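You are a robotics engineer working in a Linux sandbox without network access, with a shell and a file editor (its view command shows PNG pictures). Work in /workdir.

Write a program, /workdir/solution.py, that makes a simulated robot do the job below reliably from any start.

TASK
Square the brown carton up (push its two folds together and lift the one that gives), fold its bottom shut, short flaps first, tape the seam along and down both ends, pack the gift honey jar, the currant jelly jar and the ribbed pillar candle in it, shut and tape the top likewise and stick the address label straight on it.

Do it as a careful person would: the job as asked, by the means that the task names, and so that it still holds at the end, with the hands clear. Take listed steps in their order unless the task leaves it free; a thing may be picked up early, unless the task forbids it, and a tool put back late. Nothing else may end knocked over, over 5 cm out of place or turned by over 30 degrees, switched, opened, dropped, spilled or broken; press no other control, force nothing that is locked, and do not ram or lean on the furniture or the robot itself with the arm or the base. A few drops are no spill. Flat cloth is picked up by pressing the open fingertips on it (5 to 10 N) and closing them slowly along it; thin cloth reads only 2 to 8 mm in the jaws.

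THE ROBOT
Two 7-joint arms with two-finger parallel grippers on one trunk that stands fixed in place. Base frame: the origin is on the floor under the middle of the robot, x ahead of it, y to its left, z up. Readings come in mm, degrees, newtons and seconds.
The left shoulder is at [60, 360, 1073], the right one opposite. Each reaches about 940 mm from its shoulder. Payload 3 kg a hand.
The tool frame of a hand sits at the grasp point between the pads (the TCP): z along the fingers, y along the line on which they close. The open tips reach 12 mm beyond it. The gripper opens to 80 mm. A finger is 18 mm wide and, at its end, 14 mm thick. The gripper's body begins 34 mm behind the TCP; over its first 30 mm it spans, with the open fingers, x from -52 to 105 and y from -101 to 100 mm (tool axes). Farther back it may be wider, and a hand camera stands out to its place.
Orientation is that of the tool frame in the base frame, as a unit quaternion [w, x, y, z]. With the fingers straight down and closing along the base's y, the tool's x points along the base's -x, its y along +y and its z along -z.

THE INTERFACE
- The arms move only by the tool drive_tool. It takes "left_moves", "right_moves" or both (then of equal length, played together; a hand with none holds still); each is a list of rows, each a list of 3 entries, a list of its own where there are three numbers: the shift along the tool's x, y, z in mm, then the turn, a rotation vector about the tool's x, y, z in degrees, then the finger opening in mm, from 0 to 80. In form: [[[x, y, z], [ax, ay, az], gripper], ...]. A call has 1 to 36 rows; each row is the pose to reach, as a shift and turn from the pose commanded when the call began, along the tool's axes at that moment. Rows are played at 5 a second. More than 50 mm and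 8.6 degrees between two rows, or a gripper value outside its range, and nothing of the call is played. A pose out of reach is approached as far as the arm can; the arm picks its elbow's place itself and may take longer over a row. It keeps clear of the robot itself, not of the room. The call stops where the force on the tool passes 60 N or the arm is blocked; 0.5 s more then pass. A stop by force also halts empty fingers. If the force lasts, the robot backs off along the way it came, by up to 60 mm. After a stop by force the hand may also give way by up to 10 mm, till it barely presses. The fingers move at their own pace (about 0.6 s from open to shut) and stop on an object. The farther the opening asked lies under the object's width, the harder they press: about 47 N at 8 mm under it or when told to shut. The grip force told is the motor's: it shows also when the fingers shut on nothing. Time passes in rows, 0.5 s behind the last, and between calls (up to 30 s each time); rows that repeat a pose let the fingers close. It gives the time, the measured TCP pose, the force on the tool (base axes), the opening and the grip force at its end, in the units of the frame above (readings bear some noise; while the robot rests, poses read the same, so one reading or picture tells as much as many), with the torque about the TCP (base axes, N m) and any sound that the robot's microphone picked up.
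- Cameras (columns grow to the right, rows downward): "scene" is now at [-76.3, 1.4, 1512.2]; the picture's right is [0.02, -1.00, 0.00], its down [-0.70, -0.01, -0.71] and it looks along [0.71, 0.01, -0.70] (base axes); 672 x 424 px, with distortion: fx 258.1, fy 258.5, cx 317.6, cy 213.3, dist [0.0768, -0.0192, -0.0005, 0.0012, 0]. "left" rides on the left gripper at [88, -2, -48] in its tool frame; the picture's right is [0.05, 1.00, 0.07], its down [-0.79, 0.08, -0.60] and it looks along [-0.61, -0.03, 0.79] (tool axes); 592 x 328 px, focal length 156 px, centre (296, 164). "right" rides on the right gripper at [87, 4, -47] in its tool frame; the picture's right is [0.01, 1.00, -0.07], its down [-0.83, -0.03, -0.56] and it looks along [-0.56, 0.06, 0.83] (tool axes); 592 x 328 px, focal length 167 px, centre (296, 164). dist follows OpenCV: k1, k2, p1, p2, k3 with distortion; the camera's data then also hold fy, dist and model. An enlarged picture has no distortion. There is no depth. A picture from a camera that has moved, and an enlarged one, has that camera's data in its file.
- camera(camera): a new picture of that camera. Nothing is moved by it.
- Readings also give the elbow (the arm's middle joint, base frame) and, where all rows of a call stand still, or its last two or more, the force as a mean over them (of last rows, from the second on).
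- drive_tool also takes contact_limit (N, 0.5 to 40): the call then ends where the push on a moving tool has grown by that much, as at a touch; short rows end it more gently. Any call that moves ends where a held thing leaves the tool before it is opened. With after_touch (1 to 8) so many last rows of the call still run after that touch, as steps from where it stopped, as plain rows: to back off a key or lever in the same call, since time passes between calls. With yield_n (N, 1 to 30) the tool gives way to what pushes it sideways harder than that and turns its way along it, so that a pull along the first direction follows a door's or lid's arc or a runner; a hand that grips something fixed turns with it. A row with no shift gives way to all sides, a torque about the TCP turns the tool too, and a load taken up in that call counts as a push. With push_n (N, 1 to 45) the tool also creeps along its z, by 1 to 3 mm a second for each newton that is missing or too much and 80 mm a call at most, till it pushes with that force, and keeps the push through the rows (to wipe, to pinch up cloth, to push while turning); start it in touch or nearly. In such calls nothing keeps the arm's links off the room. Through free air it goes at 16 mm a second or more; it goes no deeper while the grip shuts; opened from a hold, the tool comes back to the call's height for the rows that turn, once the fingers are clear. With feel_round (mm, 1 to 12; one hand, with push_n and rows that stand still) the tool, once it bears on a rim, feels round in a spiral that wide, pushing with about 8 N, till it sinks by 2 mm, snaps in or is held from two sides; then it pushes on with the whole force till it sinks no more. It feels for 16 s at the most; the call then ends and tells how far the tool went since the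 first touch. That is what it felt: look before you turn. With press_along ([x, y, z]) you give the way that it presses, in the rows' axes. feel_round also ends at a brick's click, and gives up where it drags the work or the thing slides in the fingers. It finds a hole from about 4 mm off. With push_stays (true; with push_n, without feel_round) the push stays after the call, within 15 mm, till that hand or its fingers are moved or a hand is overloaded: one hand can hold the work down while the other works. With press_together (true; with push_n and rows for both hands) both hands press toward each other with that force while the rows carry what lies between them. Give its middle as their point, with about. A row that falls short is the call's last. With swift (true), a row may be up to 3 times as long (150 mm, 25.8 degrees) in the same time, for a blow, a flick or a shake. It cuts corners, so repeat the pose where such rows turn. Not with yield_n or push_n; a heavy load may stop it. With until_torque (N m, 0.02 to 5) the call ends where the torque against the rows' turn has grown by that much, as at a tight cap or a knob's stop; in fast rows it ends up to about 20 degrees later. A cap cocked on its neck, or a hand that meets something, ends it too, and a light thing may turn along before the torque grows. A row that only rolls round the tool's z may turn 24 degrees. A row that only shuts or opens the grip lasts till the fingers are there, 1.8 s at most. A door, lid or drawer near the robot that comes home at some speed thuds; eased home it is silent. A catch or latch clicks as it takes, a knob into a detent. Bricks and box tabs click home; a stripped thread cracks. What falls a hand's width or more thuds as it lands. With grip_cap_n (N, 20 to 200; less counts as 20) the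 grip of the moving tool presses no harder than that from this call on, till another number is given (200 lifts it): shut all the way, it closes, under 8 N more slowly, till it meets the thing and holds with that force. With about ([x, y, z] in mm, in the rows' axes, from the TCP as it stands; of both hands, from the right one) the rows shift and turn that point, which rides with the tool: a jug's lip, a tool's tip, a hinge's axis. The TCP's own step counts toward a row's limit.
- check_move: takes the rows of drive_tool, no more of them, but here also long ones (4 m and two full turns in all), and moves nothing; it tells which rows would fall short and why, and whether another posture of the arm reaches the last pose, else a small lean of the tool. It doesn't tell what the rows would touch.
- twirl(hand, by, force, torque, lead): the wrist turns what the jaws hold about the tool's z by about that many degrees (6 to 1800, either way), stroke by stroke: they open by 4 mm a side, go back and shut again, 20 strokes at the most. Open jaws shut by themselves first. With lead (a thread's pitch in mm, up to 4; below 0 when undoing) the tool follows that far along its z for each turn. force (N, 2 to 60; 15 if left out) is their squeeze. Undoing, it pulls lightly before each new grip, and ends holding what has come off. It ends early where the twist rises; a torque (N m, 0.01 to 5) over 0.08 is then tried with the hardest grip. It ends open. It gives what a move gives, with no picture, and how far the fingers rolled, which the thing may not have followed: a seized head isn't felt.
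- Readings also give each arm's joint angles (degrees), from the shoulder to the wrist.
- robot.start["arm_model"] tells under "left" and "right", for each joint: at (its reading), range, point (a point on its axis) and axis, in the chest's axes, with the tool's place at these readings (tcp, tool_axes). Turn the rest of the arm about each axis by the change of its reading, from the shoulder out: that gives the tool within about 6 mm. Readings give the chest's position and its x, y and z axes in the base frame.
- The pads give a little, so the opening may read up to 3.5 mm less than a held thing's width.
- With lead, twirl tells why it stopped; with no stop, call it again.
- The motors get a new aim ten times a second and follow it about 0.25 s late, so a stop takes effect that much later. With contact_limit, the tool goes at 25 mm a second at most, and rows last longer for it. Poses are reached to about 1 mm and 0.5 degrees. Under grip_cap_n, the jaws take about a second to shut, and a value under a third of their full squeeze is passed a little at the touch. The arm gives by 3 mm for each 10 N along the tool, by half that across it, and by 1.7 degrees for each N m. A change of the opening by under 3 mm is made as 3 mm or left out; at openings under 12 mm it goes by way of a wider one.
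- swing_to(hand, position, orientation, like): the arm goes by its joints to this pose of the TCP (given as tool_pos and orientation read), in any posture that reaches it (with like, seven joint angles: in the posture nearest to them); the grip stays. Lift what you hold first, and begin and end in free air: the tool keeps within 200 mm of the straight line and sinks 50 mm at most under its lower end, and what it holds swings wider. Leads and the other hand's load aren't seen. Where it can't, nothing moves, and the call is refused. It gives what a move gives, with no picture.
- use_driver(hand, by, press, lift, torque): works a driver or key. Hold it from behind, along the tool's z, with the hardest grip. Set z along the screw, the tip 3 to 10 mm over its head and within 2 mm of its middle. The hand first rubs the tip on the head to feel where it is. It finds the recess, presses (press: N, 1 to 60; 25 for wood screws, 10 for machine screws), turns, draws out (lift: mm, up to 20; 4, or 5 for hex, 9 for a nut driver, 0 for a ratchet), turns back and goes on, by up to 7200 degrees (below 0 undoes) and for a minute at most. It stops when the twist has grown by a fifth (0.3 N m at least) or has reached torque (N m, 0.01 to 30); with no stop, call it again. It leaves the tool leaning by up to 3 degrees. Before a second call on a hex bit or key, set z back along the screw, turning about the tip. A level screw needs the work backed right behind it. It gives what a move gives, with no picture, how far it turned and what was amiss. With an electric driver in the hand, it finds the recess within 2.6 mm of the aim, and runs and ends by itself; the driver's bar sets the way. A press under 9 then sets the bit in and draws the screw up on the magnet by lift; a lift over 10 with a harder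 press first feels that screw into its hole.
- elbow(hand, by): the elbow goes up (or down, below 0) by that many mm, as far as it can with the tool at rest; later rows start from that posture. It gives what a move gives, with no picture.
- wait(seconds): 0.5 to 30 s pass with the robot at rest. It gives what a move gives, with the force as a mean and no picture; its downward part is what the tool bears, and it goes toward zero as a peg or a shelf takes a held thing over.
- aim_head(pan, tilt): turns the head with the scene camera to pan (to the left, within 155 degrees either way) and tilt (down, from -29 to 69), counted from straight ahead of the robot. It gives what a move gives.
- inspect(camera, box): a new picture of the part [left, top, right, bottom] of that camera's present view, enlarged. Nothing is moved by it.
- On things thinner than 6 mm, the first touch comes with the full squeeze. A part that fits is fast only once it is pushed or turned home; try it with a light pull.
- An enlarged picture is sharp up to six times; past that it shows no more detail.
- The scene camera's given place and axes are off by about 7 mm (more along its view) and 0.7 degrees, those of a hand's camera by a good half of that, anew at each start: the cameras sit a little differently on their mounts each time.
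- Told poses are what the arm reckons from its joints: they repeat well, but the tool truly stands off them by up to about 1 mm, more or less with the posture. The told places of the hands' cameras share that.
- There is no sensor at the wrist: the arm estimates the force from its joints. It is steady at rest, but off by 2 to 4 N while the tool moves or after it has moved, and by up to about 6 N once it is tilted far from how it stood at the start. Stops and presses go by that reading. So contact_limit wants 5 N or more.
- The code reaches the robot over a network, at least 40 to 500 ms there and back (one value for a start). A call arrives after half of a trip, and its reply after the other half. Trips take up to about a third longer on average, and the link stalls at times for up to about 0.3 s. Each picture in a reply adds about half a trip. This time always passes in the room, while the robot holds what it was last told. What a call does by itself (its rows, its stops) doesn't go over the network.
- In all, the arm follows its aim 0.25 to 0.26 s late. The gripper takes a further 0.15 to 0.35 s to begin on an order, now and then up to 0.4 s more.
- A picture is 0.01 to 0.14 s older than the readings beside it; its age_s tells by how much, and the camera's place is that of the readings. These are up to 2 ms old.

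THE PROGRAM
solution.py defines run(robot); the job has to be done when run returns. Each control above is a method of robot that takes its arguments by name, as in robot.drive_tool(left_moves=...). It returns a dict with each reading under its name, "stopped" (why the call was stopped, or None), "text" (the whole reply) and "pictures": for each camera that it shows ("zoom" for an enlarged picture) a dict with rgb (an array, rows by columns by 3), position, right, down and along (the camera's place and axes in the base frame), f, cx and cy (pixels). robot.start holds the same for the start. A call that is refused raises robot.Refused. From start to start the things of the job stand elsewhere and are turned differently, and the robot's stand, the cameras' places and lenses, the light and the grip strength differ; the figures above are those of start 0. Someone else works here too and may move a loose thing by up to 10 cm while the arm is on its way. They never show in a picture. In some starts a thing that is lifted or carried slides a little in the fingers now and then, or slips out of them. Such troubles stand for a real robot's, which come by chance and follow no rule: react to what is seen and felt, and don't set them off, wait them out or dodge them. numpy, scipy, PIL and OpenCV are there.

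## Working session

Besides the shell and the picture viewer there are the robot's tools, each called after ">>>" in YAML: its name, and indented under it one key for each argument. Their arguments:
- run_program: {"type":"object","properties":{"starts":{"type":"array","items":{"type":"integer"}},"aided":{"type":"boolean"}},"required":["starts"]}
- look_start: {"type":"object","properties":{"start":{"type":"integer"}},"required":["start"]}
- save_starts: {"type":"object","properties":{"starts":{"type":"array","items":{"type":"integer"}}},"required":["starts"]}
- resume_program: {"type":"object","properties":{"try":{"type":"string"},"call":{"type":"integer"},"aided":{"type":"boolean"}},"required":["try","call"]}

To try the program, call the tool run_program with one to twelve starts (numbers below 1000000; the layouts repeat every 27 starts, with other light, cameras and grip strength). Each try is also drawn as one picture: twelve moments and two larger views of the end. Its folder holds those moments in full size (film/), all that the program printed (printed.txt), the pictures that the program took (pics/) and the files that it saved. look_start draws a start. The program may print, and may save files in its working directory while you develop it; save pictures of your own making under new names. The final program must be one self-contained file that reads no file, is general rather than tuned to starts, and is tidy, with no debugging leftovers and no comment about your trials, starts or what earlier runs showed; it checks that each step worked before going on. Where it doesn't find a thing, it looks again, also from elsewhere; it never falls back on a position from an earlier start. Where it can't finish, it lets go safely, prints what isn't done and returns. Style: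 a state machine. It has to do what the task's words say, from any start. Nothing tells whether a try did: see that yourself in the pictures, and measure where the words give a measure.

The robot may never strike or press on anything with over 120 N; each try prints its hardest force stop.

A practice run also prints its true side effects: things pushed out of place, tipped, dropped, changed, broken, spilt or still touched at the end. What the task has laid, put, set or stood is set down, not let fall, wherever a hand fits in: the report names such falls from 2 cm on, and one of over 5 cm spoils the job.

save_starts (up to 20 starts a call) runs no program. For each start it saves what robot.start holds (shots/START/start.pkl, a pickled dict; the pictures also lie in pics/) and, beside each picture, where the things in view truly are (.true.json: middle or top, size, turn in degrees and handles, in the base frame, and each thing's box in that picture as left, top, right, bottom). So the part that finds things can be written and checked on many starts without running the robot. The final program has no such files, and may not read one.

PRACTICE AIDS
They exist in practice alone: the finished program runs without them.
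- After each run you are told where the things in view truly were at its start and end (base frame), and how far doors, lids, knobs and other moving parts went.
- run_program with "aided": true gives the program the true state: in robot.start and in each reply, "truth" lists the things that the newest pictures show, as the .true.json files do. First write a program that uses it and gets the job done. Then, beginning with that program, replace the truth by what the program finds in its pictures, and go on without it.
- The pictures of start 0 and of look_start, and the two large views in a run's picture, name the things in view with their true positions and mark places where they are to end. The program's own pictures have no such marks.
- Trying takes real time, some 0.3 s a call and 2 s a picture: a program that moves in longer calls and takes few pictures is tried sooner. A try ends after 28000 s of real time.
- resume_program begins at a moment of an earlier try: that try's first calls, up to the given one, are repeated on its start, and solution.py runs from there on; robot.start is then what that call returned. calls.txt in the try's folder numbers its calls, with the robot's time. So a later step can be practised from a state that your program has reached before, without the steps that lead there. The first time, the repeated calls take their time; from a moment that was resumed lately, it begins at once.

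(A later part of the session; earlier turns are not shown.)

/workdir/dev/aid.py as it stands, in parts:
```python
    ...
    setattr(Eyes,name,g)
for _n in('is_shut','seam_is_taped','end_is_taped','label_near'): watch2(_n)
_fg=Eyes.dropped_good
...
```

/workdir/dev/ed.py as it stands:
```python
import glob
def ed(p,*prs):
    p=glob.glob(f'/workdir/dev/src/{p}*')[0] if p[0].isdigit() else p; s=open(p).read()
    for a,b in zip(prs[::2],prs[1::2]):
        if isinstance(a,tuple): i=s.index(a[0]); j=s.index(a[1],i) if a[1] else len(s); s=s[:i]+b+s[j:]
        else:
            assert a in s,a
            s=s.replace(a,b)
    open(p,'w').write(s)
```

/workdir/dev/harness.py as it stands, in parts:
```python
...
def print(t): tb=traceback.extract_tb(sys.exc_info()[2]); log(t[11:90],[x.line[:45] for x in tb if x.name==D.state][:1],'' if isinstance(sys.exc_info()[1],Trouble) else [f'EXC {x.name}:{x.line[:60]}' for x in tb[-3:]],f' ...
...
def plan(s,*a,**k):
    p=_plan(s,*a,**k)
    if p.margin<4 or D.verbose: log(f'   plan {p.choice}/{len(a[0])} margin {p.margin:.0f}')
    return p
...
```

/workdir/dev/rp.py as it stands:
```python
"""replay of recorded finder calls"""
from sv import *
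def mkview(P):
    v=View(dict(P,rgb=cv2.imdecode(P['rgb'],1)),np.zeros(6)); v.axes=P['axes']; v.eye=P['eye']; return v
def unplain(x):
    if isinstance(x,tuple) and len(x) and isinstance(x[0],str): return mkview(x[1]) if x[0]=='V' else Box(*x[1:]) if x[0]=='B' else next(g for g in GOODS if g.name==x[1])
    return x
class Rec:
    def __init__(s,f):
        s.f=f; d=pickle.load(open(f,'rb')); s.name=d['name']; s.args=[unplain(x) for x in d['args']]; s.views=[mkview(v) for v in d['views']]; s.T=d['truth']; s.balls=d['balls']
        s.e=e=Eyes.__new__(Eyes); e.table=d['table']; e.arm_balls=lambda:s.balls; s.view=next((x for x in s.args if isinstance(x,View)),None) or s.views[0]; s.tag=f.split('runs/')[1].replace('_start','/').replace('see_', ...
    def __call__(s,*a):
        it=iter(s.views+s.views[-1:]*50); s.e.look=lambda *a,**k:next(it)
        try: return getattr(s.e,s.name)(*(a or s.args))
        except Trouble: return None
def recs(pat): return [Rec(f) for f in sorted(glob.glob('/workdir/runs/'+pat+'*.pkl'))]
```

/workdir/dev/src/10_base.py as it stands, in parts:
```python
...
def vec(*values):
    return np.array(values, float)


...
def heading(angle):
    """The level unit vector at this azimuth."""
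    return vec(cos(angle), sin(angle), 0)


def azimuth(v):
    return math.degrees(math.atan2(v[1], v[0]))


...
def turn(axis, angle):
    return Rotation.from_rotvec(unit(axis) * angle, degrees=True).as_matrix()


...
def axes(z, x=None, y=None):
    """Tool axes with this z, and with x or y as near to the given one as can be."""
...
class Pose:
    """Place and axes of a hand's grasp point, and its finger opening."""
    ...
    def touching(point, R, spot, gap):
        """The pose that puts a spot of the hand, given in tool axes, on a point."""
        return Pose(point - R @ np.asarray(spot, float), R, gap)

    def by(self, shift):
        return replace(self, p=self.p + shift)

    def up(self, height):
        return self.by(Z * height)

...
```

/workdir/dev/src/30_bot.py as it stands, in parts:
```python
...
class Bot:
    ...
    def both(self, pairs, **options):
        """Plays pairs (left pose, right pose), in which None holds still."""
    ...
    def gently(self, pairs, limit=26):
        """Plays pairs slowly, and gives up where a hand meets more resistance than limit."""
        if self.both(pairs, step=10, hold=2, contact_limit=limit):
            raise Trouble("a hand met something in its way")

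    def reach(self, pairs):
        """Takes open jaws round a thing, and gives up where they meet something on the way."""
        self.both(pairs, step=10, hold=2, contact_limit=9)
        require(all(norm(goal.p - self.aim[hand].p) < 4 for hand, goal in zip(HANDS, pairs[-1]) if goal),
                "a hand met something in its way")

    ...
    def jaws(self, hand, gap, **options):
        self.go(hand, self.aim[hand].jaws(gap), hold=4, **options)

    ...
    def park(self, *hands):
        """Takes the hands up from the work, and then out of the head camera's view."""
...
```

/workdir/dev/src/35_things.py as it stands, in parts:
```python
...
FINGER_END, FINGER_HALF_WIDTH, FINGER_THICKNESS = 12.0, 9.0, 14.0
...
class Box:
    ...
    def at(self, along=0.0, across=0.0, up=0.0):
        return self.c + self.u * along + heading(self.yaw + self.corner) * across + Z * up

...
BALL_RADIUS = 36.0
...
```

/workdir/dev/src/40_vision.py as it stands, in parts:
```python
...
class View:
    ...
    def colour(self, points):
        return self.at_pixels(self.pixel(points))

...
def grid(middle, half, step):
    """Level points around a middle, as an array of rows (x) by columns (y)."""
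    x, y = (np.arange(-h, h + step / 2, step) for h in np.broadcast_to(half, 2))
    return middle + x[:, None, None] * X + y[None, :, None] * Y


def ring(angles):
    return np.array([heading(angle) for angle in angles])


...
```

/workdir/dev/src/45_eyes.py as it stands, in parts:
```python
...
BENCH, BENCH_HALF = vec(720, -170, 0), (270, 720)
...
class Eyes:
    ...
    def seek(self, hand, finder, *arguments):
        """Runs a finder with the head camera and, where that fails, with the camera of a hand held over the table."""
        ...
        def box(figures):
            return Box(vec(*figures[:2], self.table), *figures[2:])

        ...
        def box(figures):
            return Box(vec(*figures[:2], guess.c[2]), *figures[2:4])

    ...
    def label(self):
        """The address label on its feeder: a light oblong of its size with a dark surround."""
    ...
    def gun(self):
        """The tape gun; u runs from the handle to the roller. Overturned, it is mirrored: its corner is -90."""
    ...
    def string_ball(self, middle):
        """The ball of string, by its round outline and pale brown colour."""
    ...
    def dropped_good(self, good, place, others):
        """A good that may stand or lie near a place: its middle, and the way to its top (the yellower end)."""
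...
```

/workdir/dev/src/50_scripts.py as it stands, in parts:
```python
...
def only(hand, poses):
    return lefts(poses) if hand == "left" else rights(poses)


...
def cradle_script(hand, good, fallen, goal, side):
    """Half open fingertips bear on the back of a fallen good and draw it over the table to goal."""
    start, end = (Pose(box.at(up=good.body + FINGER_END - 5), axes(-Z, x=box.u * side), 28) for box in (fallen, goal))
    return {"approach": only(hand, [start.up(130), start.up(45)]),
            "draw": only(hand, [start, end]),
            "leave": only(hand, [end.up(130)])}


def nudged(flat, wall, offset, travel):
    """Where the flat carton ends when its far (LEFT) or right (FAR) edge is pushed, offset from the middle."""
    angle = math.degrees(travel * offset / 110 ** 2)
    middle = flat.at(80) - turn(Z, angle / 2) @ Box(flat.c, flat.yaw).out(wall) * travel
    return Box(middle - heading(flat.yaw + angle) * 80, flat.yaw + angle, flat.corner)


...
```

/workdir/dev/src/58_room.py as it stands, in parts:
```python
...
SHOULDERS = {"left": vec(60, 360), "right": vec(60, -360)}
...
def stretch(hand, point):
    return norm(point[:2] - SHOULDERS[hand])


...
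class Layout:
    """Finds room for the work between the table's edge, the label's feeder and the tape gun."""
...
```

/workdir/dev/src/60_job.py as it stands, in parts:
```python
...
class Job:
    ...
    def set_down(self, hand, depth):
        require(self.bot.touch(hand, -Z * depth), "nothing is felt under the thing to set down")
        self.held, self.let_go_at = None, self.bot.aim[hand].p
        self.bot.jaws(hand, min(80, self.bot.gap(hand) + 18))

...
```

View /tmp/m.png

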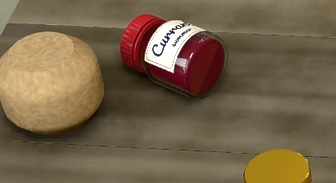

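```bash
cd /workdir/dev; cat > e1.py <<'E'
from ed import ed
ed('45','        self.all=score,places\n','',
'''        ends = view.colour(grid(middle, 12, 4).reshape(-1, 3) + np.outer((-0.4, 0.4), axis * good.top)[:, None])
''','''        girdle = middle + ring(range(-60, 61, 10)) @ axes(axis, x=view.eye - middle).T * good.radius
        ends = view.colour(girdle + np.outer((-0.4, 0.4), axis * good.top)[:, None])
''')
ed('58','def __init__(self, edge, label, gun):','def __init__(self, edge, label, gun, ball):',
'''        self.fixtures = np.array(feeder + [[*gun.at(along, across, 54), radius] for along, across, radius in parts])
''','''        self.fixtures = np.array(feeder + [[*gun.at(along, across, 54), radius] for along, across, radius in parts])
        if ball is not None:
            self.fixtures = np.vstack([self.fixtures, [*ball + Z * 30, BALL_RADIUS]])
''','''between the table's edge, the label's feeder and the tape gun."""''','''between the table's edge, the label's feeder, the tape gun and the string."""''',
'''def hand_balls(script):''','''def outreach(hand, point):
    """The turn that leans a hand back toward its shoulder, so that it gets to a far point."""
    inward = heading(azimuth(SHOULDERS[hand] - point[:2]))
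    return turn(np.cross(Z, inward), np.interp(stretch(hand, point), [740, 850], [0, 30]))


def hand_balls(script):''')
ed('50',('def cradle_script(','def nudged('),'''def cradle_script(hand, good, fallen, goal, side):
    """Half open fingertips bear on the back of a fallen good and draw it over the table to goal."""
    start, end = (Pose.touching(box.at(up=good.body - 3), outreach(hand, box.c) @ axes(-Z, x=box.u * side),
                                FINGER_END * Z, 22) for box in (fallen, goal))
    return {"approach": only(hand, [start.by(Z * 90 - start.R[:, 2] * 40), start.up(45)]),
            "draw": only(hand, [start, end]),
            "leave": only(hand, [end.up(3).jaws(70), end.up(130).jaws(70)])}


''')
ed('60','''        inward = heading(azimuth(SHOULDERS[hand] - place[:2]))
        tilt = turn(np.cross(Z, inward), np.interp(stretch(hand, place), [740, 850], [0, 30]))
        poses = [Pose(place + Z * good.grip, tilt @ axes''','''        poses = [Pose(place + Z * good.grip, outreach(hand, place) @ axes''',
'''        self.layout = Layout(eyes.seek("right", eyes.table_edge, self.flat), self.label, eyes.seek("right", eyes.gun))
''','''        edge, gun, ball = eyes.seek("right", eyes.table_edge, self.flat), eyes.seek("right", eyes.gun), None
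        with suppress(Trouble):
            ball = eyes.string_ball(vec(BENCH[0], self.label.c[1] + 150, eyes.table))
        self.layout = Layout(edge, self.label, gun, ball)
''',
'''        bot.both(script["leave"], step=15)
        bot.park()
        return "find_good"
''','''        bot.jaws(hand, 70)
        bot.both(script["leave"], step=15)
        bot.park()
        return "find_good"
''',
'''        bot.both(script["approach"], step=25)
        bot.reach(script["reach"])
        bot.jaws(hand, 0, grip_cap_n=35)''','''        bot.both(script["approach"][:1], step=25)
        bot.reach(script["approach"][1:] + script["reach"])
        bot.jaws(hand, 0, grip_cap_n=35)''',
'''        self.set_down(hand, 30)
        bot.both(script["leave"], step=12)
''','''        self.set_down(hand, 30)
        bot.gently(script["leave"], 14)
''')
ed('50','''    return {"approach": only(hand, [before.up(70), before]),
            "reach": only(hand, [grasp.jaws(80)]),
            "carry": only(hand, [grasp.up(15), grasp.up(35), end.up(25), end.up(14)]),
            "leave": only(hand, [end.jaws(80), after, after.up(80)])}''','''    return {"approach": only(hand, [before.up(70)]),
            "reach": only(hand, [before, grasp.jaws(80)]),
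            "carry": only(hand, [grasp.up(15), grasp.up(35), end.up(25), end.up(14)]),
            "leave": only(hand, [after, after.up(80)])}''')
ed('60','''script["approach"][:1], step=25)
        bot.reach(script["approach"][1:] + script["reach"])''','''script["approach"], step=25)
        bot.reach(script["reach"])''')
E
python e1.py; sed -i "s/^for _n in('is_shut','seam_is_taped',/for _n in('dropped_good','is_shut','seam_is_taped',/; s/    if p.margin<4 or D.verbose: log/    if (-1e9<p.margin<4 and D.state!='draw_good') or D.verbose: log/" harness.py; cat > t19.py <<'E'
from rp import *
for r in recs('099*/see_*good_near'):
    good,last,half,others=r.args[:4]
    t=[t for k,t in r.T.items() if good.name in k][0]; r.e.look=lambda *a,**k:r.view
    if good is CANDLE or '98/005' in r.tag or '98/006' in r.tag: continue
    try: m,ax=r.e.dropped_good(good,last,others); print(r.tag[4:11],'up' if ax[2] else int(azimuth(ax)),end=' | ')
    except Trouble: print(r.tag[4:11],'fail',end=' | ')
E
python t19.py; python lint.py 20; python b.py -r 94/93 354 -r 101/85 94 -s fold_short
```

```text
0/0048_ 119 | 0/0050_ 115 | 0/0063_ up | 0/0079_ up | 85/0048 -175 | 85/0050 -175 | 85/0063 up | 85/0076 -165 | 93/0047 94 | 93/0063 140 | 93/0065 140 | 93/0078 up | 98/0048 149 | 98/0087 175 | 98/0089 170 | 98/0102 up | []
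resume 094_start93 call 354
resume 101_start85 call 94
ok
```

>>> resume_program:
  try: "094_start93"
  call: 354
  aided: true

```text
start 93: the program ran to its end; ended at 858 s after 33 calls; force stops 0; side effects: none; picture: runs/102_start93/film.png
truly, at the start (base frame, mm): brown carton middle [629.0, -263.0, 749.0], turned -63.0 degrees; gift honey jar middle [785.0, 79.0, 782.0], turned -113.0 degrees; brown carton inside top [591.0, -282.0, 831.0], turned -63.0 degrees; currant jelly jar middle [586.0, -29.0, 782.0], turned 139.0 degrees; ribbed pillar candle middle [683.0, 97.0, 777.0], turned 156.0 degrees; address label middle [793.0, -45.0, 822.0], turned -93.0 degrees; brown carton back bottom flap middle [621.0, -446.0, 759.0], turned to 0.0 degrees (shut 90.0, open 0.0); brown carton front bottom flap middle [549.0, -302.0, 749.0], turned to 0.0 degrees (shut 90.0, open 0.0); brown carton left bottom flap middle [539.0, -274.0, 756.0], turned to 0.0 degrees (shut 90.0, open 0.0); brown carton back wall middle [700.0, -406.0, 759.0], turned to 178.0 degrees (shut 90.0, open 0.0); brown carton left wall middle [615.0, -236.0, 756.0], turned to 2.0 degrees (shut 90.0, open 0.0); brown carton back top flap middle [780.0, -366.0, 759.0], turned to 0.0 degrees (shut 90.0, open 0.0); brown carton front top flap middle [708.0, -223.0, 749.0], turned to 0.0 degrees (shut 90.0, open 0.0); brown carton left top flap middle [691.0, -198.0, 756.0], turned to 0.0 degrees (shut 90.0, open 0.0); red tape gun middle [788.0, -654.0, 776.0], turned -53.0 degrees
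truly, at the end (base frame, mm): brown carton middle [689.0, -104.0, 797.0], turned -28.0 degrees; gift honey jar middle [612.0, -163.0, 789.0], turned -53.0 degrees; brown carton inside top [651.0, -176.0, 755.0], turned -28.0 degrees; currant jelly jar middle [693.0, -206.0, 789.0], turned 138.0 degrees; ribbed pillar candle middle [671.0, -141.0, 781.0], turned -159.0 degrees; address label middle [793.0, -45.0, 822.0], turned -93.0 degrees
truly, parts that move: brown carton back bottom flap turns from 90 (shut) to 0 (open) degrees: 0 at the start, 0 to 90 on the way, 90 at the end; brown carton front bottom flap turns from 90 (shut) to 0 (open) degrees: 0 at the start, 0 to 90 on the way, 90 at the end; brown carton left bottom flap turns from 90 (shut) to 0 (open) degrees: 0 at the start, 0 to 89.7 on the way, 89.7 at the end; brown carton back wall turns from 90 (shut) to 0 (open) degrees: 178 at the start, 92.4 to 178 on the way, 92.4 at the end; brown carton left wall turns from 90 (shut) to 0 (open) degrees: 2 at the start, 2 to 87.6 on the way, 87.6 at the end; brown carton back top flap turns from 90 (shut) to 0 (open) degrees: 0 at the start, -70.9 to 0 on the way, -70.9 at the end; brown carton front top flap turns from 90 (shut) to 0 (open) degrees: 0 at the start, -51.2 to 0 on the way, -51.2 at the end; brown carton left top flap turns from 90 (shut) to 0 (open) degrees: 0 at the start, -18.5 to 0 on the way, -18.5 at the end
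```

>>> resume_program:
  try: "101_start85"
  call: 94
  aided: true

```text
start 85: the program ran to its end; ended at 344 s after 54 calls; force stops 2, the hardest at 60 N; side effects: none; picture: runs/103_start85/film.png
truly, at the start (base frame, mm): brown carton middle [705.0, -210.0, 742.0], turned -73.0 degrees; gift honey jar middle [625.0, 153.0, 775.0], turned -2.0 degrees; brown carton inside top [665.0, -223.0, 823.0], turned -73.0 degrees; currant jelly jar middle [647.0, 36.0, 775.0], turned -65.0 degrees; ribbed pillar candle middle [747.0, 155.0, 770.0], turned -5.0 degrees; address label middle [799.0, 15.0, 815.0], turned -82.0 degrees; label feeder middle [825.0, 19.0, 777.0], turned -82.0 degrees; parcel string ball middle [755.0, 330.0, 770.0], turned -30.0 degrees; brown carton front bottom flap middle [620.0, -237.0, 742.0], turned to 0.0 degrees (shut 90.0, open 0.0); brown carton left bottom flap middle [615.0, -207.0, 748.0], turned to 0.0 degrees (shut 90.0, open 0.0); brown carton back bottom flap middle [668.0, -389.0, 751.0], turned to 0.0 degrees (shut 90.0, open 0.0); brown carton left wall middle [696.0, -181.0, 748.0], turned to 2.0 degrees (shut 90.0, open 0.0); brown carton back wall middle [753.0, -363.0, 751.0], turned to 178.0 degrees (shut 90.0, open 0.0); brown carton left top flap middle [777.0, -156.0, 748.0], turned to 0.0 degrees (shut 90.0, open 0.0)
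truly, at the end (base frame, mm): brown carton middle [706.0, -210.0, 742.0], turned -73.0 degrees; gift honey jar middle [577.0, 134.0, 775.0], turned 10.0 degrees; brown carton inside top [666.0, -223.0, 823.0], turned -73.0 degrees; currant jelly jar middle [595.0, 32.0, 775.0], turned -112.0 degrees; ribbed pillar candle middle [723.0, 232.0, 770.0], turned 67.0 degrees; address label middle [799.0, 15.0, 815.0], turned -82.0 degrees
truly, parts that move: brown carton front bottom flap turns from 90 (shut) to 0 (open) degrees: 0 at the start, 0 to 0 on the way, 0 at the end; brown carton left bottom flap turns from 90 (shut) to 0 (open) degrees: 0 at the start, 0 to 0 on the way, 0 at the end; brown carton back bottom flap turns from 90 (shut) to 0 (open) degrees: 0 at the start, 0 to 0 on the way, 0 at the end; brown carton left wall turns from 90 (shut) to 0 (open) degrees: 2 at the start, 2 to 2 on the way, 2 at the end; brown carton back wall turns from 90 (shut) to 0 (open) degrees: 178 at the start, 178 to 178 on the way, 178 at the end; brown carton left top flap turns from 90 (shut) to 0 (open) degrees: 0 at the start, 0 to 0 on the way, 0 at the end; brown carton front top flap turns from 90 (shut) to 0 (open) degrees: 0 at the start, 0 to 0 on the way, 0 at the end; brown carton back top flap turns from 90 (shut) to 0 (open) degrees: 0 at the start, 0 to 0 on the way, 0 at the end
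```

```bash
cd /workdir/runs; for d in 102* 103*; do cut -c1-150 $d/log.txt | tr '\n' ' ' | tr -s ' '; echo; done
```

```text
=find_good@354 dropped ('816,53,772', -25) [('795,52,788', 38)] =draw_good@355 =find_good@365 dropped ('741,72,782', 'up') [('741,74,782', 0)] =pack@366 upri 654,-177,-28,92 [nan,nan,nan,nan] tilt 90 e 1,-1,1,0 [-19,1,-54,-72] fit 0.52 =pack@385 == fold_short @385 t=856 end ('689,-104,797', -28.0, 90) ('651,-176,755', -28.0) 
=find_good@94 dropped ('694,149,763', -170) [('691,149,764', 90)] =draw_good@95 =find_good@105 dropped ('721,186,763', 55) [('721,184,764', 90)] plan 0/8 margin 1 =draw_good@106 [112] draw_good:17 l 704,233,799 F-1,1,1 g22 STOP row 11 (left hand): the force on the tool passed its limit at 60 N (the re draw_good: stopped in row 11 (left hand): the force on the tool passed its limi ['bot.go(hand, end.up(bot.aim[hand].p[2] - end.'] @112 =find_good@117 dropped ('712,227,763', -125) [('712,226,763', 90)] =stand_good@118 [124] stand_good:9 l 719,229,809 F0,0,4 g47 STOP row 19 (left hand): the force on the tool passed its limit at 60 N (the re stand_good: stopped in row 19 (left hand): the force on the tool passed its lim ['bot.both(script["carry"], step=10, hold=2)'] @124 =find_good@133 dropped ('712,229,763', -125) [('711,227,763', 90)] =stand_good@134 =find_good@145 dropped ('721,231,767', 'up') [('723,232,770', 0)] =survey@146 =topple@146 == end @146 t=341 end ('706,-210,742', -73.0, 0) ('666,-223,823', -73.0) 
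```

```bash
cd /workdir/dev; mv x.py bak/x_topple.py
cp -r src bak/src_103; python b.py
```

```text
ok
```

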